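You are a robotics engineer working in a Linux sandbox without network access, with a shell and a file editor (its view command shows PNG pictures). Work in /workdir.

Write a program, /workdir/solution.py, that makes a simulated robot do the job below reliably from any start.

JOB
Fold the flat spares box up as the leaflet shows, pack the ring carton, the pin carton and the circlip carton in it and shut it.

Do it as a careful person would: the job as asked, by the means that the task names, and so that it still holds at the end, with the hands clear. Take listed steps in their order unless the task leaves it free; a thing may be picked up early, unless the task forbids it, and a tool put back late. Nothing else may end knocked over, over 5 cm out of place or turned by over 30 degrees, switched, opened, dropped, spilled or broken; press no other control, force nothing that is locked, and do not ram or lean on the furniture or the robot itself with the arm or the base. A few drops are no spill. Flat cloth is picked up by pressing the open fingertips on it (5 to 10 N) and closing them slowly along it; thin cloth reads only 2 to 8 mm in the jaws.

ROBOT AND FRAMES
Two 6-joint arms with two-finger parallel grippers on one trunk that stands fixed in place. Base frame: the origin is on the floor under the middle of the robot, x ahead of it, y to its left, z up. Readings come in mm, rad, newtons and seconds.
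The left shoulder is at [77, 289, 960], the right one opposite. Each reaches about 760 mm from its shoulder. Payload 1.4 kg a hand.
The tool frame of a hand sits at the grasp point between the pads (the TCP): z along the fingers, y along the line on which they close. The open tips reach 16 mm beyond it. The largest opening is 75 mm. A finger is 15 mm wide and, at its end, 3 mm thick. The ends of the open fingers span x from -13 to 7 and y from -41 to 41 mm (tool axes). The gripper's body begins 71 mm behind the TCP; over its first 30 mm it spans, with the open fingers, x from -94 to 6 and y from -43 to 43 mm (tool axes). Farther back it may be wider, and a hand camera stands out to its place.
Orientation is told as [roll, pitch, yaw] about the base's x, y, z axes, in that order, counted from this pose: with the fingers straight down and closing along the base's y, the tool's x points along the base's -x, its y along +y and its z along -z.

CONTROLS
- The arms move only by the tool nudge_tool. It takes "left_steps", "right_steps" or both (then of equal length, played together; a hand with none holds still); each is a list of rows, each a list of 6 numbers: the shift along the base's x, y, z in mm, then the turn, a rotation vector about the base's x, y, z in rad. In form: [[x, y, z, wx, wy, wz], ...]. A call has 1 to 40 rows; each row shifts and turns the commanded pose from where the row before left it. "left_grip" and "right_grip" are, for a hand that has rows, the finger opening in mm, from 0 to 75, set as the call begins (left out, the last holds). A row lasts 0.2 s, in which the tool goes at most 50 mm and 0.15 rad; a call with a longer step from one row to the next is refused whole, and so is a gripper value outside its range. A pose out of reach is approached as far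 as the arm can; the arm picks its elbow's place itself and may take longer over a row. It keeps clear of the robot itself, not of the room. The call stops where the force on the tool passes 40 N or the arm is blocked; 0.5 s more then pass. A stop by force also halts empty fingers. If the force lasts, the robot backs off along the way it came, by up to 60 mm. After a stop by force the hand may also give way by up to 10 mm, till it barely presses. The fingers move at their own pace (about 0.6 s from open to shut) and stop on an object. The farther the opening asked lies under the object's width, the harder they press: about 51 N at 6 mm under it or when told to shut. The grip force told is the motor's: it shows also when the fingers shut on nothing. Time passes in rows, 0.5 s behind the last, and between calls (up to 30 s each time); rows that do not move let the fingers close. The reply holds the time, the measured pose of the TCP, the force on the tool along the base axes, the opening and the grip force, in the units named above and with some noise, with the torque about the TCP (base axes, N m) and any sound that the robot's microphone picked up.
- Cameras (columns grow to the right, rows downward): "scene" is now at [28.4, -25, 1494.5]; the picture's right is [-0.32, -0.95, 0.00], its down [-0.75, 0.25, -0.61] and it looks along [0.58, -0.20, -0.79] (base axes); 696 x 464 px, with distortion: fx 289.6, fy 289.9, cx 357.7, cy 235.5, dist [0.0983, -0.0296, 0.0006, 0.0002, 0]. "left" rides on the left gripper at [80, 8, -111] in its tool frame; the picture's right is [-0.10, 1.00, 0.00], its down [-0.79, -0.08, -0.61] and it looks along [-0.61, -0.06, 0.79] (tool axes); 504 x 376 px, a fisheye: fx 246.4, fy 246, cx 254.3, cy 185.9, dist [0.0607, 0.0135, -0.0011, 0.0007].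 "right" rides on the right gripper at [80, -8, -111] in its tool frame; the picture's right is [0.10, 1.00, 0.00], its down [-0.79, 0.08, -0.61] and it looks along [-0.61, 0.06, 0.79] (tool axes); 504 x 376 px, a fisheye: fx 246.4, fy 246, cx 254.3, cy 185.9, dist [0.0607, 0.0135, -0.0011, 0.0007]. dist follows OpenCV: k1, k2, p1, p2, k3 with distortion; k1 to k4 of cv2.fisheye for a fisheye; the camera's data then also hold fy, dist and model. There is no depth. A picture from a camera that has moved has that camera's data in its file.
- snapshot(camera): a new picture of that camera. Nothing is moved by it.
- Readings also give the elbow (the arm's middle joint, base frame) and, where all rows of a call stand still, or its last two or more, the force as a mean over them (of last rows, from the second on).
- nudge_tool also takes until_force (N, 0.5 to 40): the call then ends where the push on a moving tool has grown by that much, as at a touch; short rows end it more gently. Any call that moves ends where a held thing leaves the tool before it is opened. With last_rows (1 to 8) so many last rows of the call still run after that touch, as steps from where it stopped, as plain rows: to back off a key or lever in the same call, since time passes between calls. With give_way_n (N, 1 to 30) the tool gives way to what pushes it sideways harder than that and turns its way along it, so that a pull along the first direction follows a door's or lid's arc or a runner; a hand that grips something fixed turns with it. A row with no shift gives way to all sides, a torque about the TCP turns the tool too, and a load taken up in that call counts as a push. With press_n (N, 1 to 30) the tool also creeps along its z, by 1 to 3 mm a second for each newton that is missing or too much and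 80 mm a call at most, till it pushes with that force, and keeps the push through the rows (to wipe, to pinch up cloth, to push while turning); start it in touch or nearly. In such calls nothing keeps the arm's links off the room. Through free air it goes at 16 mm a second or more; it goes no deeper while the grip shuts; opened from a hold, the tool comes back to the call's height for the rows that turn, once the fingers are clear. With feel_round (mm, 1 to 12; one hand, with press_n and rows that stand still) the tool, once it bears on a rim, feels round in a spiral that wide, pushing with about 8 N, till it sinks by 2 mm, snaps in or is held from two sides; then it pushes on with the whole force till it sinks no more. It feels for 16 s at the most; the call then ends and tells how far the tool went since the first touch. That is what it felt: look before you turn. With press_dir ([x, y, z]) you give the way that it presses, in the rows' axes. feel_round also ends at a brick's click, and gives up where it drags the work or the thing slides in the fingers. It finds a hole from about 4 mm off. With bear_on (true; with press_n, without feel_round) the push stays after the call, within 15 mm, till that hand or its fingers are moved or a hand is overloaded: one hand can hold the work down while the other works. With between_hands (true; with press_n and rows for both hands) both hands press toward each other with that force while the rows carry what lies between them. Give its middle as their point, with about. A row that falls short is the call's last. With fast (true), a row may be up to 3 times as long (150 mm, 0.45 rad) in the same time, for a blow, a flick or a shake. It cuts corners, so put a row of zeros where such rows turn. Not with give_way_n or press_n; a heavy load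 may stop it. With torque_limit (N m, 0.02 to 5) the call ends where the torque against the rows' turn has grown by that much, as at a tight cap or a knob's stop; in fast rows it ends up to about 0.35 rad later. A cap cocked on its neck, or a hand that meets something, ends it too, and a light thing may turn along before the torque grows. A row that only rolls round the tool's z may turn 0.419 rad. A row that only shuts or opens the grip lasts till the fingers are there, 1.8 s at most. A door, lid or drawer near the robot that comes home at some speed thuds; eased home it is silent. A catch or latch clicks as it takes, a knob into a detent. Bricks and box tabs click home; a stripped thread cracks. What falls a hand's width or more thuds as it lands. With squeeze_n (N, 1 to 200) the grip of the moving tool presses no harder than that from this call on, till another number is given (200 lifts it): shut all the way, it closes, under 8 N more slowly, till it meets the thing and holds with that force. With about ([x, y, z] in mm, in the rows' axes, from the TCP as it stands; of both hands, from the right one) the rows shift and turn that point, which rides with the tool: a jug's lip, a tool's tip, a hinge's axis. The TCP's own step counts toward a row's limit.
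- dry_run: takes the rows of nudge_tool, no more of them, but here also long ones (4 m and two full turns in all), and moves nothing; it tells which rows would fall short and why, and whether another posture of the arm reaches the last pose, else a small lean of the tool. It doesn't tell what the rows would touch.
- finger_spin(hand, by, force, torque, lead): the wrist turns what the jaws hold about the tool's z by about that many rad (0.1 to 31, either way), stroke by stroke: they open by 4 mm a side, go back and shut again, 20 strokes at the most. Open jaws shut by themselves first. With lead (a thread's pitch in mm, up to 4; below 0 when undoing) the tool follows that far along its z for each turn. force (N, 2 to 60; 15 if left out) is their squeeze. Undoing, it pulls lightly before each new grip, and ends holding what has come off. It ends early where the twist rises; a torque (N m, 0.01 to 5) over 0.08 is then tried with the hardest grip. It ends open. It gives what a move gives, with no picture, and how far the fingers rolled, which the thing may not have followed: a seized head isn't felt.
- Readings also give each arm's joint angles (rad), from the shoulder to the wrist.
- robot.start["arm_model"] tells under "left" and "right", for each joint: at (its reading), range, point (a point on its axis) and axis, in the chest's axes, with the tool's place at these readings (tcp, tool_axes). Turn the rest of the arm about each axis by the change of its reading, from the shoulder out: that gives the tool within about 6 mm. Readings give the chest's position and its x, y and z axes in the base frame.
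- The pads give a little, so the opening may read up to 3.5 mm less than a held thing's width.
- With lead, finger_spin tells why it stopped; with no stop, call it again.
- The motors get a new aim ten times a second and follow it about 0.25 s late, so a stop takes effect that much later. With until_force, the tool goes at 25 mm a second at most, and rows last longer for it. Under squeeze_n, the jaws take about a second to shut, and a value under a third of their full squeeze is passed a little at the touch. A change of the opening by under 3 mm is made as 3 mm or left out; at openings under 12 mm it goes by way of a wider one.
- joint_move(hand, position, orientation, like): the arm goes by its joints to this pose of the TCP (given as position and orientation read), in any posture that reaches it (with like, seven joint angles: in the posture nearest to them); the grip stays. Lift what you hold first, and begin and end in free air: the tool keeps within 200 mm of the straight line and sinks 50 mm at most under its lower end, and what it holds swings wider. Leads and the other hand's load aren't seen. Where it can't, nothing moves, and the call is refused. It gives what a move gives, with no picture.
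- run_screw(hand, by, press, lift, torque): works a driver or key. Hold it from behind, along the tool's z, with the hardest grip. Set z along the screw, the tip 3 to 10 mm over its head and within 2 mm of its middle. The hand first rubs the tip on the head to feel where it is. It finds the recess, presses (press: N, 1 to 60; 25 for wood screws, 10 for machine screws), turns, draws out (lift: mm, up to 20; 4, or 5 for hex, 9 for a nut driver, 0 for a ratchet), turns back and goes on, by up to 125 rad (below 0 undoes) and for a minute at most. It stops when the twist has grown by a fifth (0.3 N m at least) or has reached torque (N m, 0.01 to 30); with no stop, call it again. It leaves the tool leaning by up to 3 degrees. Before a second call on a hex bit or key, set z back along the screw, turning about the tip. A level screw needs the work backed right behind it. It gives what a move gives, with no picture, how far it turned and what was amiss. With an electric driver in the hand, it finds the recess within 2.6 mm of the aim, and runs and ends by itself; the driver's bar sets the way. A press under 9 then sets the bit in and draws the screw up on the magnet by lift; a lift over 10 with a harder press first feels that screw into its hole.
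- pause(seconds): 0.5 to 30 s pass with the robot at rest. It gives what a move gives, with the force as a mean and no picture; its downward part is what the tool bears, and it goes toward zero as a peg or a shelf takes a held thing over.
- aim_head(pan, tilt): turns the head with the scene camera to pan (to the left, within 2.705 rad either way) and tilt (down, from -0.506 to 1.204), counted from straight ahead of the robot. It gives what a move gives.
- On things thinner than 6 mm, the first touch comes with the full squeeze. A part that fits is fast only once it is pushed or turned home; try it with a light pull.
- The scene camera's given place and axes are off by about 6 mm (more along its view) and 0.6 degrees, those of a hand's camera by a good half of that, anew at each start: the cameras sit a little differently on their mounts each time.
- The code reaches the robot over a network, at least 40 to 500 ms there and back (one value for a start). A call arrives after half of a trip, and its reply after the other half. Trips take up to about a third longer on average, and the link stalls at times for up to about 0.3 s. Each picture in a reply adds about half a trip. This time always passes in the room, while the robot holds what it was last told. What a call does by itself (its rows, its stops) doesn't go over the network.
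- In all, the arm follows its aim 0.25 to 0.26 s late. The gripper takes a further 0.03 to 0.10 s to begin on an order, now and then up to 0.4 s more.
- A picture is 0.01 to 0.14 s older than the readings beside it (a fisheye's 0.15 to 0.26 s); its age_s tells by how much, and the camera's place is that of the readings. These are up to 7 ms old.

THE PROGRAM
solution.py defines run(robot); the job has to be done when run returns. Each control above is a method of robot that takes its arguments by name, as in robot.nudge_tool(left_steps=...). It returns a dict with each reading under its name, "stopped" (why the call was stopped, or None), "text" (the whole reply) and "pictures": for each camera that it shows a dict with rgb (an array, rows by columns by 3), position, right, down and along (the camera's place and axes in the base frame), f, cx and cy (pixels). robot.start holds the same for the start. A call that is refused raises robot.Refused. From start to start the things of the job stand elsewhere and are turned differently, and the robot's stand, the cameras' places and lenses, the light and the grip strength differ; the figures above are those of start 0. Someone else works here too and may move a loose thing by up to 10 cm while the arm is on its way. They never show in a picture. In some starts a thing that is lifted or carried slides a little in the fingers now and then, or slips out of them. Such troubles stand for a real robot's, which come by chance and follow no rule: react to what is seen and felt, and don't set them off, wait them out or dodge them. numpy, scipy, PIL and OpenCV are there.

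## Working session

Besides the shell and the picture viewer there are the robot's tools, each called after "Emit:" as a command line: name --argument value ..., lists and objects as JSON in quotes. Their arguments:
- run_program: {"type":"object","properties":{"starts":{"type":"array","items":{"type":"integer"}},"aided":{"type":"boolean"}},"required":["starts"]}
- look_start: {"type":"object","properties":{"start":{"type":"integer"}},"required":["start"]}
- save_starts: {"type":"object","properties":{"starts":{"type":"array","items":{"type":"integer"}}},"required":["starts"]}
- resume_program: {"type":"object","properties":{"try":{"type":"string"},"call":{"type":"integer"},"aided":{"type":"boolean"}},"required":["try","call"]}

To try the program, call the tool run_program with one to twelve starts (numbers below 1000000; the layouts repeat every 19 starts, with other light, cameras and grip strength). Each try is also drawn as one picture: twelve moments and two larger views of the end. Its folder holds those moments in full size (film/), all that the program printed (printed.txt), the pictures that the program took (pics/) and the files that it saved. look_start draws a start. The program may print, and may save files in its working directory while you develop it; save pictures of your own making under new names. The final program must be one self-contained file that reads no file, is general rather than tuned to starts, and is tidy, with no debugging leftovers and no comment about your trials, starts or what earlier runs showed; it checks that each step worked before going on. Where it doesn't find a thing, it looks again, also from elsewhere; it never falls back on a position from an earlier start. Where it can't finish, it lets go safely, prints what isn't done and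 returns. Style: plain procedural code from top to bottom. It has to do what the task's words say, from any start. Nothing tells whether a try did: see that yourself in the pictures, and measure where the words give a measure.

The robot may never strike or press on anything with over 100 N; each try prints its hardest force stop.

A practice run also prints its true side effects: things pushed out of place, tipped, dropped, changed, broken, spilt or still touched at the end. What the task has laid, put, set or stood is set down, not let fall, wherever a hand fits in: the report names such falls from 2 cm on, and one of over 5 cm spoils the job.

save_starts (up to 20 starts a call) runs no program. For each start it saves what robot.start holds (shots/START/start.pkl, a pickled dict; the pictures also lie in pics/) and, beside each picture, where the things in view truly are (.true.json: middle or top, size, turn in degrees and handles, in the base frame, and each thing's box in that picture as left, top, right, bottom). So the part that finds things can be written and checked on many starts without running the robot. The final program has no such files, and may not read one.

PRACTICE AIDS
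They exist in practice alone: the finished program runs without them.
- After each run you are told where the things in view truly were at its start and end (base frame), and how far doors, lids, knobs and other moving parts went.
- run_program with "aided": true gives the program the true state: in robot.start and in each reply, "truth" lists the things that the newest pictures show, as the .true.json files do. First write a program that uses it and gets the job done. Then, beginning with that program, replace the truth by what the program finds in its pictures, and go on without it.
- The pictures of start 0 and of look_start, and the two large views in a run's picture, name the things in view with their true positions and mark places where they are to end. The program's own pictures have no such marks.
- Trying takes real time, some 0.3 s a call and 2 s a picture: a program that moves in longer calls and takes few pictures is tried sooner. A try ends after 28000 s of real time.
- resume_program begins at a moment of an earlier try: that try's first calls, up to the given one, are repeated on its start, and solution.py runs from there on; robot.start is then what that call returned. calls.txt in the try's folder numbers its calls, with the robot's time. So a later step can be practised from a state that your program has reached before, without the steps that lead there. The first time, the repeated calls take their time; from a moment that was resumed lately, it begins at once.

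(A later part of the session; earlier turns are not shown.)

```bash
cd /workdir && cat src/c_vision.py src/d_motion.py src/e_survey.py
```

```text
# ---------------------------------------------------------------- seeing the box

SHELF = grid_points(np.linspace(20, 165, 4), np.linspace(-420, 420, 9), [860, 900])


def take_picture(job, name):
    return job.robot.snapshot(camera=name)["pictures"][name]


def colour_maps(picture):
    """Warmth (log of red over blue) and log brightness."""
    rgb = cv2.GaussianBlur(picture["rgb"].astype(np.float32), (0, 0), 0.7) + 6
    return np.log(rgb[..., 0] / rgb[..., 2]), np.log(rgb.mean(2))


def sample(image, pixels, beyond=np.nan):
    pixels = np.asarray(pixels, np.float32)
    flat = pixels.reshape(-1, pixels.shape[-2], 2) if pixels.ndim > 2 else pixels[None]
    if flat.size == 0:
        return np.zeros(pixels.shape[:-1], np.float32)
    values = cv2.remap(image, flat, None, cv2.INTER_LINEAR, borderMode=cv2.BORDER_CONSTANT, borderValue=beyond)
    return values.reshape(pixels.shape[:-1] + image.shape[2:])


def robot_mask(job, name, picture, camera):
    """1 where the robot may hide the scene, or the lens gives no picture."""
    mask = np.zeros(picture["rgb"].shape[:2], np.uint8)
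    shapes = [SHELF] if name == "scene" else []
    for hand in HANDS:
        parts = arm_shapes(job, hand)
        shapes += parts[:3] if hand == name else parts
    for points in shapes:
        points = points[unit(local(camera, points))[:, 2] > (0.3 if name == "scene" else 0.05)]
        if len(points) > 2:
            cv2.fillConvexPoly(mask, cv2.convexHull(project(picture, camera, points).round().astype(np.int32)), 1)
    if name != "scene":
        rows, columns = np.indices(mask.shape)
        mask[np.hypot(columns - picture["cx"], rows - picture["cy"]) > 1.13 * picture["f"]] = 1
    size = 5 if name == "scene" else 9
    return cv2.dilate(mask, np.ones((size, size), np.uint8)).astype(np.float32)


def new_view(job, name, picture):
    camera, slope = camera_state(job, name, picture)
    warmth, light = colour_maps(picture)
    return SimpleNamespace(name=name, picture=picture, camera=camera, slope=slope, warmth=warmth, light=light,
                           mask=robot_mask(job, name, picture, camera), card=None)


def shifted_camera(camera, change):
    return camera[0] + change[:3], turn(change[3:]) @ camera[1]


def visible_edges(view, camera, poses, chosen=None):
    """Where the panels' edges lie in the picture, and whether card or background lies beyond them."""
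    pick = np.arange(len(EDGES.panel)) if chosen is None else np.flatnonzero(chosen[EDGES.panel])
    panel, crease = EDGES.panel[pick], EDGES.crease[pick]
    rots = np.array([p[1] for p in poses])[panel]
    points = np.array([p[0] for p in poses])[panel] + np.einsum("nij,nj->ni", rots, EDGES.at[pick])
    outward = np.einsum("nij,nj->ni", rots, EDGES.normal[pick])
    along = np.cross(rots[..., 2], outward)
    ray = unit(points - camera[0])
    facing = -(ray * rots[..., 2]).sum(1)
    across = unit(np.cross(along, ray))
    across *= np.sign((across * outward).sum(1))[:, None]
    points = points + HALF_CARD * np.where(crease[:, None], across, rots[..., 2] * np.sign(facing)[:, None])
    pixels = project(view.picture, camera, points)
    gradient = np.stack([project(view.picture, camera, points + e) - pixels for e in np.eye(3)], -1)
    normal = unit(np.einsum("nij,nj->ni", gradient, along)[:, ::-1] * [1, -1])
    scale = np.einsum("ni,nij,nj->n", normal, gradient, across)
    normal *= np.sign(scale)[:, None]
    scale = np.maximum(np.abs(scale), 0.05)
    rows = np.arange(len(pick))
    depths = ray_depths(poses, camera[0], points - across * 1.0, 1.0)
    depths[panel, rows] = np.inf
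    distance = np.linalg.norm(points - camera[0], axis=1)
    seen = depths.min(0) > 1 - 5 / distance
    depths = ray_depths(poses, camera[0], points + across * (1.5 + 2.5 / scale)[:, None])
    depths[panel, rows] = np.inf
    backed = np.isfinite(depths.min(0))
    seen &= ~(backed & (crease | (depths.min(0) < 1 + 7 / distance)))
    seen &= (sample(view.mask, pixels, 1.0) < 0.5) & (local(camera, points)[:, 2] > 20)
    seen &= np.abs(facing) * scale * 35 > 3
    return SimpleNamespace(panel=panel[seen], points=points[seen], pixels=pixels[seen], normal=normal[seen],
                           scale=scale[seen], backed=backed[seen],
                           gradient=np.einsum("ni,nij->nj", normal, gradient)[seen])


def card_warmth(view, edges):
    inside = sample(view.warmth, edges.pixels - 5 * edges.normal)
    inside = inside[np.isfinite(inside)]
    return float(np.clip(np.percentile(inside, 75), 0.22, 0.75)) if len(inside) > 10 else 0.45


def edge_strength(view, edges, reach):
    """How much each place along the edges' normals looks like the edge of card."""
    offsets = np.arange(-reach - 2.5, reach + 2.6, 0.5)
    pixels = edges.pixels[:, None] + edges.normal[:, None] * offsets[:, None]
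    warmth, light = sample(view.warmth, pixels), sample(view.light, pixels)
    free = sample(view.mask, pixels, 1.0) < 0.5
    cooler = warmth[:, 3:-7] - warmth[:, 7:-3]
    darker = light[:, 3:-7] - light[:, 7:-3]
    on_card = warmth[:, :-10] > view.card - 0.2
    off_card = warmth[:, 10:] < view.card - 0.17
    silhouette = (np.maximum(cooler, 0) + 0.6 * np.abs(darker)) * np.where(off_card, 1.0, 0.3)
    inner = np.maximum(darker, -0.7 * darker) * np.where(off_card, 0.3, 1.0)
    strength = np.where(edges.backed[:, None], inner, silhouette) * (on_card & free[:, :-10] & free[:, 10:])
    return offsets[5:-5], np.nan_to_num(strength)


def strongest(offsets, strength, spread, least):
    """For each profile the offset of the best peak near its middle, and whether there is one."""
    padded = np.pad(strength, ((0, 0), (2, 2)))
    peaks = (strength >= padded[:, 1:-3]) & (strength >= padded[:, 3:-1]) & (strength > least)
    score = peaks * np.minimum(strength, 0.35) * np.exp(-0.5 * (offsets / spread[:, None]) ** 2)
    best = score.argmax(1)
    rows = np.arange(len(best))
    near = np.stack([padded[rows, best + k] for k in range(5)], 1)
    near = np.maximum(near - 0.5 * near[:, 2:3], 1e-9)
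    return offsets[best] + 0.5 * (near @ np.arange(-2, 3)) / near.sum(1), score[rows, best] > 0.1 * least


def edge_slopes(edges, camera, poses):
    """Pixels by which each edge moves outward for a unit change of box pose, creases and camera pose."""
    g = edges.gradient
    origin, rot = poses[0]
    yaw = unit(rot[:, 0] * [1, 1, 0])
    axes = np.array([yaw, np.cross(EZ, yaw), EZ])
    pivots = np.array([place(pose, p.point) for pose, p in zip(poses[1:], PANELS[1:])])
    creases = np.array([pose[1] @ p.axis for pose, p in zip(poses[1:], PANELS[1:])])
    folds = np.einsum("nkj,nj->nk", np.cross(creases, edges.points[:, None] - pivots), g) * MOVED_BY[edges.panel]
    return np.hstack([g, np.cross(edges.points - origin, g) @ axes.T, folds,
                      -g, -np.cross(edges.points - camera[0], g)])


def fit_box(job, view):
    """Fits the box's edges to one picture. Returns the fit; absorb_fit takes it into the filter."""
    slope = np.vstack([np.eye(len(job.x))[:20], view.slope])
    jitter = [0.3] * 3 + [0.0005 if view.name == "scene" else 0.0012] * 3
    prior = slope @ job.cov @ slope.T + np.diag(np.r_[[1e-12] * 20, np.square(jitter)])
    weight = np.linalg.inv(prior)
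    change, posterior, share, count = np.zeros(26), prior, 0.0, 0
    for shrink in (1.0, 0.7, 0.5, 0.3, 0.18, 0.1, 0.05, 0.0, 0.0):
        state = job.x[:20] + change[:20]
        camera = shifted_camera(view.camera, change[20:])
        poses = panel_poses(box_pose(state), state[FOLDS])
        edges = visible_edges(view, camera, poses)
        if len(edges.panel) < 8:
            break
        view.card = card_warmth(view, edges)
        slopes = edge_slopes(edges, camera, poses)
        noise = np.hypot(0.45, 0.5 * edges.scale)
        doubt = np.sqrt(np.maximum(np.einsum("ni,ij,nj->n", slopes, shrink ** 2 * prior + posterior * (shrink < 1),
                                             slopes), 0))
        spread = np.minimum(np.hypot(doubt, 1.5 * noise), 22)
        found, ok = strongest(*edge_strength(view, edges, np.ceil(2.2 * spread.max())), spread, 0.05)
        step = np.zeros(26)
        for width in (1.5, 1.0, 0.6, 0.4):
            miss = found - slopes @ step
            tolerance = np.hypot(width * np.minimum(doubt, 22), 1.3 * noise)
            trust = ok * np.where(edges.backed, 0.5, 1.0) / (1 + (miss / tolerance) ** 2) ** 2
            trust = trust / (2.0 * np.hypot(noise, 0.25 * shrink * doubt)) ** 2
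            posterior = np.linalg.inv(weight + slopes.T @ (slopes * trust[:, None]))
            step = posterior @ (slopes.T @ (trust * found) - weight @ change)
        change = change + step
        good = ok & (np.abs(found - slopes @ step) < 2.5 * noise)
        count, share = int(good.sum()), good[~edges.backed].sum() / max((~edges.backed).sum(), 1)
    return SimpleNamespace(slope=slope, prior=prior, change=change, posterior=posterior, share=share, count=count)


def absorb_fit(job, fit):
    absorb(job, fit.slope, fit.prior, fit.change, fit.posterior)


def finger_outline(opening):
    """Points on the fingers' outline as their own camera sees it, with the edges' directions and outsides."""
    rows = []
    for side in (1, -1):
        for z in np.arange(13.0, -10, -2):
            back, front = (np.interp(-z, -FINGER[:, 0], FINGER[:, k]) for k in (1, 2))
            thick = 3 + 0.05 * (16 - z) + 0.003 * (16 - z) ** 2
            rows.append([back, side * opening / 2, z, 0.8, 0, 1, 0, -side, 0])
            rows.append([front, side * (opening / 2 + thick), z, -0.08, -side * 0.15, 1, 0, side, 0])
        for y in (1.0, 1.4, 1.8):
            rows.append([6, side * (opening / 2 + y), 16, 0, 1, 0, 0, 0, 1])
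    rows = np.array(rows)
    return rows[:, :3], rows[:, 3:6], rows[:, 6:]


def fit_fingers(job, hand, picture):
    """Finds how the hand's camera sits on its mount from where it sees the open fingers."""
    points, along, away = finger_outline(job.arms[hand].opening)
    light = np.exp(colour_maps(picture)[1])
    slope = np.eye(len(job.x))[ARM[hand]][-6:]
    prior = slope @ job.cov @ slope.T
    weight = np.linalg.inv(prior)
    change = np.zeros(6)
    for spread in (7.0, 5.0, 3.0, 2.0, 1.5, 1.5):
        camera = shifted_camera(camera_mount(job, hand), change)
        pixels = project(picture, camera, points)
        gradient = np.stack([project(picture, camera, points + e) - pixels for e in np.eye(3)], -1)
        normal = unit(np.einsum("nij,nj->ni", gradient, along)[:, ::-1] * [1, -1])
        normal *= np.sign(np.einsum("ni,nij,nj->n", normal, gradient, away))[:, None]
        g = np.einsum("ni,nij->nj", normal, gradient)
        offsets = np.arange(-2.5 * spread - 1, 2.5 * spread + 1.1, 0.5)
        profile = sample(light, pixels[:, None] + normal[:, None] * offsets[:, None])
        rise = (profile[:, 4:] - profile[:, :-4]) / 150 * (profile[:, :-4] < 120)
        found, ok = strongest(offsets[2:-2], np.nan_to_num(rise), np.full(len(points), spread), 0.1)
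        slopes = np.hstack([-g, -np.cross(points - camera[0], g)])
        step = np.zeros(6)
        for tolerance in (spread, spread / 2):
            trust = ok / (1 + ((found - slopes @ step) / tolerance) ** 2) ** 2 / 0.8 ** 2
            posterior = np.linalg.inv(weight + slopes.T @ (slopes * trust[:, None]))
            step = posterior @ (slopes.T @ (trust * found) - weight @ change)
        change = change + step
    share = (ok & (np.abs(found) < 1.2)).mean()
    if share > 0.7:
        absorb(job, slope, prior, change, posterior)
    return share > 0.7


def table_map(view, origin, size, step, image, height):
    """An image of the view laid on the level plane at height; rows run along x and columns along y."""
    x, y = np.meshgrid(origin[0] + step * np.arange(size[0]), origin[1] + step * np.arange(size[1]), indexing="ij")
    points = np.stack([x, y, np.full(x.shape, height)], -1)
    pixels = project(view.picture, view.camera, points)
    seen = (sample(view.mask, pixels, 1.0) < 0.5) & (unit(local(view.camera, points))[..., 2] > 0.35)
    return np.nan_to_num(sample(image, pixels, 0.0)), seen


def find_blank(job, view):
    """Searches the whole table for the flat blank. Returns how well it matches, and x, y and yaw."""
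    step, half = 5.0, 66
    origin = np.array([100.0, -500.0]) - half * step
    size = (140 + 2 * half, 210 + 2 * half)
    warmth, seen = table_map(view, origin, size, step, view.warmth, job.x[2])
    light = table_map(view, origin, size, step, view.light, job.x[2])[0]
    grey = np.median(view.warmth)
    card = np.clip((warmth - grey - 0.22) / 0.1, -1, 1)
    card = np.where(light < np.median(view.light) - 0.45, -1, card) * seen
    best = (-1.0, 0, 0, 0)
    for yaw in np.arange(0, 360, 4) * DEG:
        shape = np.zeros((2 * half + 1,) * 2, np.uint8)
        for panel in PANELS:
            corners = panel.corners @ spin(2, yaw)[:2, :2].T / step + half
            cv2.fillConvexPoly(shape, (corners[:, ::-1] * 16).round().astype(np.int32), 1, shift=4)
        ring = cv2.dilate(shape, np.ones((11, 11), np.uint8)) - shape
        pattern = (shape / shape.sum() - ring / ring.sum()).astype(np.float32) / 2
        _, score, _, (j, i) = cv2.minMaxLoc(cv2.matchTemplate(card.astype(np.float32), pattern, cv2.TM_CCORR))
        best = max(best, (score, *(origin + step * (np.array([i, j]) + half)), yaw))
    return best


# ---------------------------------------------------------------- moving

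ROW_SHIFT, ROW_TURN = 46.0, 0.14
MOST_LEAD = 95.0  # how far the motors' aim may lie beyond the hand before the arm counts as blocked


def lead_joints(job, hand, path, offset=0.0):
    """Aims that make the joints follow path in spite of their friction, and the way each last went."""
    arm = job.arms[hand]
    lag = joint_lag(job, hand, path)
    play = arm_errors(job, hand)[0][5]
    before, way = arm.q + play * arm.way - JOINT_FLEX * joint_strain(job, hand), arm.way.copy()
    aims = []
    for q, dead, push in zip(path, lag, offset + 0 * path):
        way = np.clip(way + (q - before) / 0.0015, -1, 1)
        aims.append(q + way * (dead - play) + push)
        before = q
    return np.array(aims), way


def rows_for(hand, aims):
    """Splits each step between aims so that no row is too long. Returns the number of rows for each step."""
    position, rot = chain(hand, aims)[:2]
    shift = np.linalg.norm(np.diff(position, axis=0), axis=1)
    angle = np.linalg.norm(turn_between(rot[:-1], rot[1:]), axis=1)
    return np.maximum(np.ceil(np.maximum(shift / ROW_SHIFT, angle / ROW_TURN) * 1.04), 1).astype(int)


def send(job, aims, grips=None, rest=0, **options):
    """Plays joint aims (the same number for each hand named). Returns why it stopped early, or None."""
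    aims = {hand: np.vstack([job.arms[hand].aim, a, np.repeat(a[-1:], rest, 0)]) for hand, a in aims.items()}
    parts = np.max([rows_for(hand, a) for hand, a in aims.items()], 0)
    times = np.r_[0, np.concatenate([k + np.arange(1, n + 1) / n for k, n in enumerate(parts)])]
    aims = {hand: np.stack([np.interp(times, np.arange(len(a)), a[:, j]) for j in range(6)], 1)
            for hand, a in aims.items()}
    for first in range(0, len(times) - 1, 40):
        call = dict(options)
        for hand, a in aims.items():
            position, rot = chain(hand, a[first:first + 41])[:2]
            rows = np.hstack([np.diff(position, axis=0), turn_between(rot[:-1], rot[1:])])
            call[hand + "_steps"] = rows.round(6).tolist()
            if first == 0 and grips and grips.get(hand) is not None:
                call[hand + "_grip"] = float(grips[hand])
            job.arms[hand].aim = a[first:first + 41][-1]
        reply = job.robot.nudge_tool(**call)
        take_reply(job, reply)
        if reply["stopped"] or "out of reach" in reply["text"]:
            for hand in aims:
                job.arms[hand].aim, job.arms[hand].lost = job.arms[hand].q.copy(), 0.03
            return reply["stopped"] or "out of reach"
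    return None


def follow(job, paths, grips=None, rest=0, free=False, pushes=None, beside=None, **options):
    """Moves true hands through poses, one for each row. With free, nothing touches them at the end."""
    aims, ways, starts = dict(beside or {}), {}, {}
    for hand, (positions, rots) in paths.items():
        q, room = motor_joints(job, hand, positions, rots)
        if room.min() < -0.03:
            raise Failed(f"the {hand} hand cannot reach where it is needed")
        offset = push_offset(hand, q, pushes[hand]) if pushes and hand in pushes else 0.0
        aims[hand], ways[hand] = lead_joints(job, hand, q, offset)
        lead = np.linalg.norm(chain(hand, aims[hand])[0] - chain(hand, q)[0], axis=1, keepdims=True)
        aims[hand] = aims[hand] - offset * np.maximum(1 - MOST_LEAD / lead, 0)
        aims[hand] = np.clip(aims[hand], JOINT_LOW + 0.005, JOINT_HIGH - 0.005)
        starts[hand] = np.vstack([job.arms[hand].q, q])
    stopped = send(job, aims, grips, rest, **options)
    for hand in paths:
        job.arms[hand].way = ways[hand]
        if free and not stopped:
            learn_lag(job, hand, starts[hand])
    return stopped


def learn_lag(job, hand, path):
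    """After a free move, corrects the aim that the robot is thought to hold, by where the joints came to rest."""
    arm = job.arms[hand]
    went = np.array([(path[-1] - path[k]) * arm.way for k in range(max(len(path) - 4, 0), len(path) - 1)]).max(0)
    clear = went > 0.006 + 2 * (arm.lost > 0.01) * JOINT_LAG
    lag = joint_lag(job, hand, arm.q)
    miss = (arm.aim - arm.q - arm.way * lag) * clear
    gain = arm.lost ** 2 / (arm.lost ** 2 + 0.003 ** 2)
    arm.aim = arm.aim - gain * miss
    arm.lag_scale = np.clip(arm.lag_scale + 0.08 * (1 - gain) * miss * arm.way / lag, 0.6, 1.6)
    arm.lost = np.hypot(np.sqrt(1 - gain * clear) * arm.lost, 0.0005)


def push_offset(hand, q, pushes):
    """How far beyond q the joints have to be aimed for the fingertips to press with these forces (N).

    Three more columns, if there are any, give a moment (N mm).
    """
    pushes = np.asarray(pushes, float)[..., None, :]
    position, rot, points, axes = chain(hand, q)
    torques = (np.cross(axes, (position + rot @ TIP)[..., None, :] - points) * pushes[..., :3]).sum(-1)
    if pushes.shape[-1] > 3:
        torques = torques + (axes * pushes[..., 3:]).sum(-1)
    return torques / 1000 * (1 / JOINT_STIFFNESS + JOINT_FLEX)


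def line(start, end, step=25.0, tip=TIP, rows=None):
    """Poses from start (left out) to end that move the point tip along a straight line."""
    a, b = place(start, tip), place(end, tip)
    rotvec = turn_between(start[1], end[1])
    rows = rows or int(max(np.linalg.norm(b - a) / step, np.linalg.norm(rotvec) / min(step / 220, 0.11))) + 1
    share = np.arange(1, rows + 1)[:, None] / rows
    rots = turn(share * rotvec) @ start[1]
    return a + share * (b - a) - rots @ tip, rots


def at_tip(point, rot, tip=TIP):
    return np.asarray(point, float) - rot @ tip, rot


def joined(*paths):
    return np.concatenate([p[0] for p in paths]), np.concatenate([p[1] for p in paths])


def settle(job, hand, pose, tip=TIP, within=1.2, tries=4):
    """Corrects a free hand till the point tip is where pose puts it."""
    for _ in range(tries):
        if np.linalg.norm(tip_place(job, hand, tip) - place(pose, tip)) < within:
            break
        follow(job, {hand: line(tool_pose(job, hand), pose, tip=tip, rows=1)}, free=True)


def slide(job, hand, pose, step=25.0, grip=None, tip=TIP, free=True, **options):
    return follow(job, {hand: line(tool_pose(job, hand), pose, step, tip)}, {hand: grip}, free=free, **options)


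def swing(job, goals, grips=None, rest=0):
    """Moves hands by their joints to true poses."""
    ends = {hand: motor_joints(job, hand, *pose)[0] for hand, pose in goals.items()}
    rows = max(int(max(np.abs(q - job.arms[hand].q).max() / 0.11,
                       np.linalg.norm(goals[hand][0] - tool_pose(job, hand)[0]) / 38)) for hand, q in ends.items()) + 2
    share = np.sin(np.arange(1, rows + 1)[:, None] / rows * 1.2) / np.sin(1.2)
    paths = {hand: true_chain(job, hand, job.arms[hand].q + share * (q - job.arms[hand].q), 0.0)[:2]
             for hand, q in ends.items()}
    return follow(job, paths, grips, rest, free=True)


def hand_rotation(heading, lean, lean_heading=None):
    """The fingers' tips lean toward lean_heading; upright, the camera looks toward heading."""
    lean_heading = heading if lean_heading is None else lean_heading
    return spin(2, lean_heading) @ spin(1, -np.asarray(lean)) @ spin(2, heading - np.asarray(lean_heading)) @ DOWN


def bearing(hand, point):
    return np.arctan2(point[1] - ARM_BASE[hand][1], point[0] - ARM_BASE[hand][0])


def park_pose(hand):
    side = np.sign(ARM_BASE[hand][1])
    return np.array([290.0, side * 450, 985.0]), hand_rotation(side * 0.55, 0.15)


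# ---------------------------------------------------------------- finding the blank

def in_box(job, point):
    return place(box_pose(job.x), point)


def box_heading(job, way):
    """Base-frame heading of a level direction of the box frame."""
    return job.x[5] + np.arctan2(way[1], way[0])


def look(job, name):
    """Takes a picture and corrects the filter by the box's edges in it."""
    view = new_view(job, name, take_picture(job, name))
    fit = fit_box(job, view)
    view.good = fit.count >= 25 and fit.share > 0.5
    if view.good:
        absorb_fit(job, fit)
    view.fit = fit
    return view


def aim_head(job, point):
    pan = np.arctan2(point[1], point[0])
    take_reply(job, job.robot.aim_head(pan=float(pan), tilt=1.0))


def locate_blank(job):
    swing(job, {hand: park_pose(hand) for hand in HANDS}, {hand: 75 for hand in HANDS})
    for pan in (0.2, -0.3, 0.7):
        aim_head(job, [1, np.tan(pan)])
        view = new_view(job, "scene", take_picture(job, "scene"))
        score, x, y, yaw = find_blank(job, view)
        if score < 0.5:
            continue
        job.x[[0, 1, 5]] = x, y, wrap(yaw)
        loosen(job, shift=12)
        fit = fit_box(job, view)
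        if fit.share > 0.6:
            absorb_fit(job, fit)
            return
    raise Failed("the flat box was not found")


def view_pose(job, hand, target, distance, heading, lean, lean_heading):
    """The hand's pose from which its camera sees target just clear of the fingertips."""
    rot = hand_rotation(heading, lean, lean_heading)
    eye, axes = camera_mount(job, hand)
    return np.asarray(target) - rot @ (eye + distance * unit(axes @ [0, -0.2, 1])), rot


def calibrate(job, hand):
    """Looks at the flat blank from several postures, which shows the arm's and the camera's errors."""
    middle = in_box(job, [0, 30, 0])
    toward = bearing(hand, middle)
    fingers = 0
    for twist, sideways, distance in ((0, 0, 300), (0.9, 0.3, 260), (-0.9, -0.3, 260), (0, 0, 235)):
        for lean in np.arange(0, 1.0, 0.1):
            tilt = np.hypot(lean, sideways)
            pose = view_pose(job, hand, middle, distance, toward + twist, tilt, toward + np.arctan2(sideways, lean))
            pose[0][2] = max(pose[0][2], job.x[2] + 75)
            if motor_joints(job, hand, *pose)[1] > 0.12:
                swing(job, {hand: pose}, rest=1)
                picture = take_picture(job, hand)
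                if fingers < 2:
                    fingers += fit_fingers(job, hand, picture)
                fit = fit_box(job, new_view(job, hand, picture))
                if fit.share > 0.6:
                    absorb_fit(job, fit)
                break
    swing(job, {hand: park_pose(hand)})


def survey(job):
    locate_blank(job)
    for hand in HANDS:
        calibrate(job, hand)
```

```bash
cd /workdir && cat src/f_plan.py
```

```text
# ---------------------------------------------------------------- keeping clear

FINGER_BALLS = np.array([[x, y, z, r] for xs, y, z, r in (
    ((-4, 3), 1.4, 13, 3), ((-8.5, -2.5, 3.5), 1.9, 7, 3.5), ((-13.5, -5.5, 3), 3, 0, 4.5),
    ((-20.5, -9, 2.5), 4.2, -9, 5.5), ((-28, -13, 2), 5.8, -20, 7), ((-39.5, -19.5, 0.5), 8.3, -34, 9.5),
    ((-63, -42, -21, -1.5), 12, -51, 13)) for x in xs])
BODY_BALLS = np.array([[x, y, -79, 18] for x in (-78, -52, -26, -1) for y in (-31, 0, 31)]
                      + [[-44, 0, z, 36] for z in (-115, -150, -180)]
                      + [[88, 0, -122, 32], [50, 0, -120, 13], [22, 0, -120, 16]])
# Rows: the joint at which a link begins, a share of its length, the radius, and a shift along the wrist's axis.
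LINK_BALLS = np.array([[3, 1, 32, 85], [3, 1, 33, 45], [3, 0.5, 42, 0], [3, 0, 45, 0], [2, 0.85, 42, 0],
                       [2, 0.65, 45, 0], [2, 0.45, 50, 0], [2, 0.22, 60, 0], [2, 0, 68, 0], [1, 0.7, 48, 0],
                       [1, 0.45, 48, 0]])
RADII = np.concatenate([FINGER_BALLS[:, 3], FINGER_BALLS[:, 3], BODY_BALLS[:, 3], LINK_BALLS[:, 2]])
FINGER_SIDE = np.repeat([1, -1, 0], [len(FINGER_BALLS)] * 2 + [len(BODY_BALLS) + len(LINK_BALLS)])
NEAR_TIP = np.concatenate([FINGER_BALLS[:, 2] > -12] * 2 + [np.zeros(len(BODY_BALLS) + len(LINK_BALLS), bool)])
CAMERA_BALL = 2 * len(FINGER_BALLS) + len(BODY_BALLS) - 3
COARSE = ~NEAR_TIP | (RADII == 4.5)
SHELF_MIDDLE, SHELF_HALF = np.array([0.0, 0.0, 852.0]), np.array([168.0, 425.0, 28.0])


def turned(rot, points):
    return np.einsum("...ij,nj->...ni", rot, points)


def arm_balls(hand, q, position, rot, opening):
    """Middles of the balls that cover a hand at these poses, and its arm."""
    fingers = [(FINGER_BALLS[:, :3] + [0, opening / 2, 0]) * [1, side, 1] for side in (1, -1)]
    points, axes = chain(hand, q)[2:]
    first, share = LINK_BALLS[:, 0].astype(int), LINK_BALLS[:, 1:2]
    links = points[..., first, :] * (1 - share) + points[..., first + 1, :] * share + axes[..., 4:5, :] * LINK_BALLS[:, 3:]
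    return np.concatenate([position[..., None, :] + turned(rot, np.vstack(fingers + [BODY_BALLS[:, :3]])), links], -2)


def present_balls(job, hand):
    arm = job.arms[hand]
    return arm_balls(hand, arm.q, *tool_pose(job, hand), arm.opening)


def table_height(job):
    return job.x[2] - HALF_CARD


def shelf_gaps(balls):
    gaps = np.linalg.norm(np.maximum(np.abs(balls - SHELF_MIDDLE) - SHELF_HALF, 0), axis=-1) - RADII - 6
    gaps[..., -2:] = np.inf
    return gaps


def room_gaps(job, balls):
    """Each ball's distance from the table, the robot's shelf, the leaflet and the loose cartons."""
    gaps = np.minimum(shelf_gaps(balls) + RADII, job.leaflet[1] - balls @ job.leaflet[0])
    for middle, radius in job.obstacles.values():
        gaps = np.minimum(gaps, np.linalg.norm(balls - middle, axis=-1) - radius)
    own_arm = np.linalg.norm(balls[..., -6:, :] - balls[..., CAMERA_BALL, None, :], axis=-1) - RADII[-6:]
    gaps[..., CAMERA_BALL] = np.minimum(gaps[..., CAMERA_BALL], own_arm.min(-1, initial=999))
    return np.minimum(gaps, np.where(NEAR_TIP, np.inf, balls[..., 2] - table_height(job))) - RADII


def card_gaps(poses, balls, touched=(), touching=NEAR_TIP):
    """Each ball's distance from the box. Balls marked in touching may meet the touched and the flat panels."""
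    gaps = np.full(balls.shape[:-1], np.inf)
    near = balls[..., :-len(LINK_BALLS) + 5, :]
    part = gaps[..., :near.shape[-2]]
    for panel, pose in zip(PANELS, poses):
        distance = panel_distance(panel, pose, near)
        if panel.name in touched:
            distance = np.where(touching[:near.shape[-2]], np.inf, distance)
        elif pose[1][2, 2] > 0.998:
            distance = np.where(NEAR_TIP[:near.shape[-2]], np.inf, distance)
        np.minimum(part, distance, out=part)
    return gaps - RADII


def arms_gap(balls, others):
    """Least distance of each set of balls from the sets of the other arm."""
    a = balls[..., COARSE, :].astype(np.float32)
    b = others[..., COARSE, :].reshape(-1, 3).astype(np.float32)
    squares = (a * a).sum(-1)[..., None] + (b * b).sum(-1) - 2 * a @ b.T
    gaps = np.sqrt(np.maximum(squares, 0)) - np.resize(RADII[COARSE], len(b)).astype(np.float32)
    return (gaps.min(-1) - RADII[COARSE]).min(-1)


def present_panels(job):
    return panel_poses(box_pose(job.x), job.x[FOLDS])


def crowding(gap, least, ample):
    """A cost that is 0 for an ample gap, 1 for the least that will do, and soon far more below it."""
    short = np.maximum(ample - gap, 0) / (ample - least)
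    return short ** 2 + 30 * np.maximum(short - 1, 0)


def aimed_balls(hand, q, forces, opening):
    """The balls where the motors aim while they push, which the robot keeps clear of itself, and the joints' room."""
    aims = q + push_offset(hand, q, forces)
    return arm_balls(hand, aims, *chain(hand, aims)[:2], opening), np.minimum(aims - JOINT_LOW, JOINT_HIGH - aims).min(-1)


def path_costs(job, hand, positions, rots, opening, stages, forces, touched=(), touching=NEAR_TIP):
    """Rates candidate paths (first axis). stages has the panels' poses at each step (second axis)."""
    q, room = motor_joints(job, hand, positions, rots)
    costs = crowding(room.min(1), 0.06, 0.35) + 40 * (np.abs(np.diff(q, axis=1)) > 1.2).any((1, 2))
    keep = np.flatnonzero(costs < 6)
    balls = arm_balls(hand, q[keep], positions[keep], rots[keep], opening)
    gaps = room_gaps(job, balls)
    for k, poses in enumerate(stages):
        gaps[:, k] = np.minimum(gaps[:, k], card_gaps(poses, balls[:, k], touched, touching))
    costs = costs[keep] + crowding((gaps / np.where(FINGER_SIDE != 0, 1.0, 2.0)).min((1, 2), initial=99), 3, 10)
    keep, balls, costs = keep[costs < 8], balls[costs < 8], costs[costs < 8]
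    aimed, room = aimed_balls(hand, q[keep], np.broadcast_to(forces, q.shape[:2] + np.shape(forces)[-1:])[keep], opening)
    costs += crowding(room.min(1), 0.03, 0.12) + crowding(shelf_gaps(aimed).min((1, 2), initial=99), 6, 22)
    costs += crowding(MOST_LEAD - np.linalg.norm(aimed[..., 0, :] - balls[..., 0, :], axis=-1).max(1, initial=0), 0, 25)
    costs += job.variety * job.random.random(len(costs))
    return SimpleNamespace(keep=keep, costs=costs, balls=balls, aimed=aimed)


def hand_gaps(job, hand, q, opening, poses):
    """The balls of a free hand at these joint positions, and its clearance at each."""
    position, rot = true_chain(job, hand, q, 0.0)[:2]
    balls = arm_balls(hand, q, position, rot, opening)
    gaps = np.minimum(room_gaps(job, balls), card_gaps(poses, balls)).min(1)
    gaps = np.minimum(gaps, (balls[:, NEAR_TIP, 2].min(1) - table_height(job) - 6))
    other = job.arms[OTHER[hand]]
    aimed = aimed_balls(OTHER[hand], other.aim, np.zeros(3), other.opening)[0]
    return balls, np.minimum(gaps, arms_gap(balls, np.array([present_balls(job, OTHER[hand]), aimed])) - 12)


def random_step(job, hand, q):
    """Joint positions near q, more often higher up and nearer to where the hand parks."""
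    random = job.random
    position, rot = true_chain(job, hand, q, 0.0)[:2]
    home = motor_joints(job, hand, *park_pose(hand))[0]
    way = (EZ * random.uniform(0.2, 1) + unit((ARM_BASE[hand] - position) * [1, 1, 0]) * random.uniform(0, 0.7)
           + random.normal(0, 0.35, 3) * [1, 1, 0])
    step, room = motor_joints(job, hand, position + random.uniform(20, 110) * way, rot)
    if room < 0.03 or random.random() < 0.3:
        step = q + (home - q) * random.uniform(0, 0.5, 6) + random.normal(0, 0.08, 6) - [0, 0.1, 0, 0, 0, 0]
    return np.clip(step, JOINT_LOW + [0.05, 0.05, 0.45, 0.05, 0.05, 0.05], JOINT_HIGH - 0.05)


def find_route(job, hand, goal, opening):
    """Joint positions through which the hand gets clear of everything to the joints goal."""
    start, poses = job.arms[hand].q, present_panels(job)
    ends, end_gaps = hand_gaps(job, hand, np.array([start, goal]), opening, poses)

    def clear(a, b, slack):
        balls, gaps = hand_gaps(job, hand, np.linspace(a, b, int(np.abs(b - a).max() / 0.04) + 2), opening, poses)
        need = np.linalg.norm(balls[:, None] - ends, axis=-1).max(-1) * 0.2 + np.minimum(end_gaps, 15) - 3
        return (gaps >= np.minimum(need.min(1), 18) - slack).all()

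    trees, route = ([[start]], [[goal]]), [start, goal]
    for attempt in range(1200):
        slack = attempt / 100
        if attempt == 0 and clear(start, goal, slack):
            break
        tree, other = trees[attempt % 2], trees[1 - attempt % 2]
        branch = tree[job.random.integers(len(tree))]
        step = random_step(job, hand, branch[-1])
        if clear(branch[-1], step, slack):
            tree.append(branch + [step])
            meeting = other[job.random.integers(len(other) // 2, len(other))]
            if clear(step, meeting[-1], slack):
                route = (tree[-1] + meeting[::-1])[::1 - 2 * (attempt % 2)]
                break
    else:
        raise Failed(f"no clear way was found for the {hand} hand")
    short = [0]
    while short[-1] < len(route) - 1:
        short.append(next((k for k in range(len(route) - 1, short[-1] + 1, -1)
                           if clear(route[short[-1]], route[k], slack)), short[-1] + 1))
    return [route[k] for k in short]


def travel(job, hand, pose, grip=None, speed=1.0):
    """Takes a free hand to a pose by a clear route."""
    goal, room = motor_joints(job, hand, *pose)
    if room < -0.03:
        raise Failed(f"the {hand} hand cannot reach where it is needed")
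    opening = job.arms[hand].opening
    route = find_route(job, hand, goal, opening if grip is None else max(grip, opening))
    fine = np.concatenate([np.linspace(a, b, 30) for a, b in zip(route, route[1:])])
    tips = chain(hand, fine)[0]
    length = np.r_[0, np.cumsum(np.maximum(np.abs(np.diff(fine, axis=0)).max(1) / 0.1,
                                           np.linalg.norm(np.diff(tips, axis=0), axis=1) / 34) + 1e-6)] / speed
    share = np.sin(np.linspace(0, 1.25, int(length[-1] * 1.2) + 3)[1:]) / np.sin(1.25)
    q = np.stack([np.interp(share * length[-1], length, fine[:, j]) for j in range(6)], 1)
    if follow(job, {hand: true_chain(job, hand, q, 0.0)[:2]}, {hand: grip}, free=True):
        raise Failed(f"the {hand} hand met something on its way")


def stand_off(job, hand, distance=30.0):
    """Draws a hand back from what it touches."""
    position, rot = tool_pose(job, hand)
    job.arms[hand].holds = None
    for way in (EZ - 0.6 * rot[:, 2], EZ + unit((ARM_BASE[hand] - position) * [1, 1, 0]), -rot[:, 2]):
        goal = (position + distance * unit(way), rot)
        if motor_joints(job, hand, *goal)[1] > 0:
            break
    follow(job, {hand: line((position, rot), goal, 12)}, free=True)


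def park(job, hand):
    if job.arms[hand].holds is not None:
        stand_off(job, hand)
    if np.linalg.norm(tool_pose(job, hand)[0] - park_pose(hand)[0]) > 40:
        travel(job, hand, park_pose(hand))


# ---------------------------------------------------------------- holding the box down

HOLD_FORCE = 16.0
HOLD_SPOTS = {"floor": grid_points([-64, -32, 0, 32, 64], [-40, 0, 40], [HALF_CARD]),
              "lid": grid_points([-50, -25, 0, 25, 50], [140, 165, 190, 215], [HALF_CARD])}


def claw_points(opening, sides=(1, -1)):
    """Points along the edges of the fingers' ends."""
    z = np.r_[np.arange(16, 6, -0.5), np.arange(6, -26, -1.5)]
    back, front, thick = (np.interp(-z, -FINGER[:, 0], FINGER[:, k]) for k in (1, 2, 3))
    edges = [np.stack([x, y, z], 1) for x in (back, front) for y in (0 * thick, thick)]
    edges += [np.array([[x, y, 16] for x in np.linspace(-5, 6, 12) for y in (0, 1.25, 2.5)])]
    return np.vstack([(np.vstack(edges) + [0, opening / 2, 0]) * [1, side, 1] for side in sides])


def lowest_point(rot, opening=0.0):
    """The tool's point that is lowest at each of these rotations."""
    points = claw_points(opening)
    points = points[points[:, 2] == 16]
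    return points[turned(rot, points)[..., 2].argmin(-1)]


def hold_choices(job, hand, spots, stages):
    """Ways in which the hand could press on the spots (box frame) while the box goes through stages."""
    point = in_box(job, spots)
    toward = bearing(hand, point.mean(0))
    twist, lean, sideways = grid_points([-1.5, -1, -0.5, 0, 0.5, 1, 1.5], [0, 0.2, 0.4, 0.55, 0.7, 0.85],
                                        [-0.5, -0.25, 0, 0.25, 0.5]).T
    rots = hand_rotation(toward + twist, np.hypot(lean, sideways), toward + np.arctan2(sideways, lean))
    positions = point[:, None] - np.einsum("nij,nj->ni", rots, lowest_point(rots))
    spot, pick = np.divmod(np.arange(len(spots) * len(rots)), len(rots))
    rated = path_costs(job, hand, positions.reshape(-1, 1, 3), rots[pick][:, None], 0, stages[:1], -HOLD_FORCE * EZ)
    spot, pick = spot[rated.keep], pick[rated.keep]
    choices = SimpleNamespace(spots=spots[spot], rots=rots[pick], balls=rated.balls[:, 0], aimed=rated.aimed[:, 0],
                              costs=rated.costs + 0.4 + 0.5 * np.hypot(lean, sideways)[pick] ** 2
                              + 0.03 * twist[pick] ** 2)
    arm = job.arms[hand]
    if arm.holds is not None and np.linalg.norm(spots - arm.holds, axis=1).min() < 1:
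        present = dict(spots=arm.holds, rots=np.zeros((3, 3)), balls=present_balls(job, hand), costs=job.variety,
                       aimed=aimed_balls(hand, arm.aim, np.zeros(3), 0)[0])
        for key, value in present.items():
            setattr(choices, key, np.concatenate([getattr(choices, key), [value]]))
    gaps = np.min([card_gaps(poses, choices.balls).min(-1, initial=99) for poses in stages], 0)
    choices.costs += crowding(gaps, 4, 14)
    return choices


def hold_strain(job, spots, support, points, forces):
    """How near the supporting panel, held at each of the spots, comes to tipping or turning under forces at points."""
    box = box_pose(job.x)
    points, forces = local(box, points), forces @ box[1]
    down = HOLD_FORCE - forces[:, 2]
    centres = (HOLD_FORCE * spots[:, None] - forces[:, 2:] * points + forces * points[:, 2:]) / down[:, None]
    twists = np.cross(points - spots[:, None], forces)[..., 2] / down
    return (crowding(-outside(PANELS[INDEX[support]], centres).max(1), 5, 45)
            + 0.5 * (np.abs(twists).max(1) / 20) ** 2)


def best_few(rated, count):
    """Indices into rated of its cheapest candidates whose hands lie well apart."""
    costs, picks = rated.costs.copy(), []
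    body = rated.balls[:, rated.balls.shape[1] // 2, [CAMERA_BALL, CAMERA_BALL - 1]].reshape(len(costs), 6)
    while len(picks) < count and len(costs) and costs.min() < 10:
        picks.append(costs.argmin())
        costs[np.linalg.norm(body - body[picks[-1]], axis=1) < 75] = np.inf
    return picks


def pair_up(job, options, support, stages):
    """Picks the best of the working hand's options that leaves the other hand a way to hold the support down."""
    choices, best = {}, None
    for option in sorted(options, key=lambda o: o.cost):
        if best and option.cost >= best.total:
            break
        helper = OTHER[option.hand]
        if support is None:
            other = job.arms[helper]
            option.hold_rot = np.zeros((3, 3))
            option.total = (option.cost + crowding(arms_gap(present_balls(job, helper), option.balls), 15, 50)
                            + crowding(arms_gap(aimed_balls(helper, other.aim, np.zeros(3), other.opening)[0], option.aimed), 3, 18))
            best = option if best is None or option.total < best.total else best
            continue
        if helper not in choices:
            choices[helper] = hold_choices(job, helper, HOLD_SPOTS[support], stages)
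        holds = choices[helper]
        if len(holds.costs) == 0:
            continue
        costs = holds.costs + hold_strain(job, holds.spots, support, option.points, option.forces)
        order = np.argsort(costs)[:600]
        costs = costs[order] + crowding(arms_gap(holds.balls[order], option.balls), 15, 50)
        order, costs = order[np.argsort(costs)[:150]], np.sort(costs)[:150]
        costs += crowding(arms_gap(holds.aimed[order], option.aimed), 3, 18)
        option.total = option.cost + costs.min()
        pick = order[costs.argmin()]
        option.spot, option.hold_rot = holds.spots[pick], holds.rots[pick]
        if best is None or option.total < best.total:
            best = option
    if best is None or best.total > 14:
        raise Failed("the hands cannot both get at the box")
    return best


def press_down(job, hand, spot, rot):
    """Holds the box down with the shut fingers of one hand."""
    tip = lowest_point(rot)
    if job.arms[hand].holds is not None:
        stand_off(job, hand)
    travel(job, hand, at_tip(in_box(job, spot) + 22 * EZ, rot, tip), 0)
    path = line(tool_pose(job, hand), at_tip(in_box(job, spot), rot, tip), tip=tip, rows=3)
    path = joined(path, *[(path[0][-1:], path[1][-1:])] * 3)
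    job.arms[hand].holds = spot
    if follow(job, {hand: path}, pushes={hand: -HOLD_FORCE * np.array([0, 0, 0.1, 0.3, 0.65, 1])[:, None] * EZ}):
        raise Failed(f"the {hand} hand could not hold the box down")
    job.arms[hand].hold_aim = job.arms[hand].aim.copy()


def take_hold(job, plan):
    """Puts the helping hand where the plan wants it, if it is not there yet."""
    helper = OTHER[plan.hand]
    if job.arms[plan.hand].holds is not None:
        stand_off(job, plan.hand)
    if plan.hold_rot.any():
        pose = at_tip(in_box(job, plan.spot), plan.hold_rot)
        balls = arm_balls(helper, motor_joints(job, helper, *pose)[0], *pose, 0)
        if arms_gap(balls, present_balls(job, plan.hand)) < 45:
            park(job, plan.hand)
        press_down(job, helper, plan.spot, plan.hold_rot)
```

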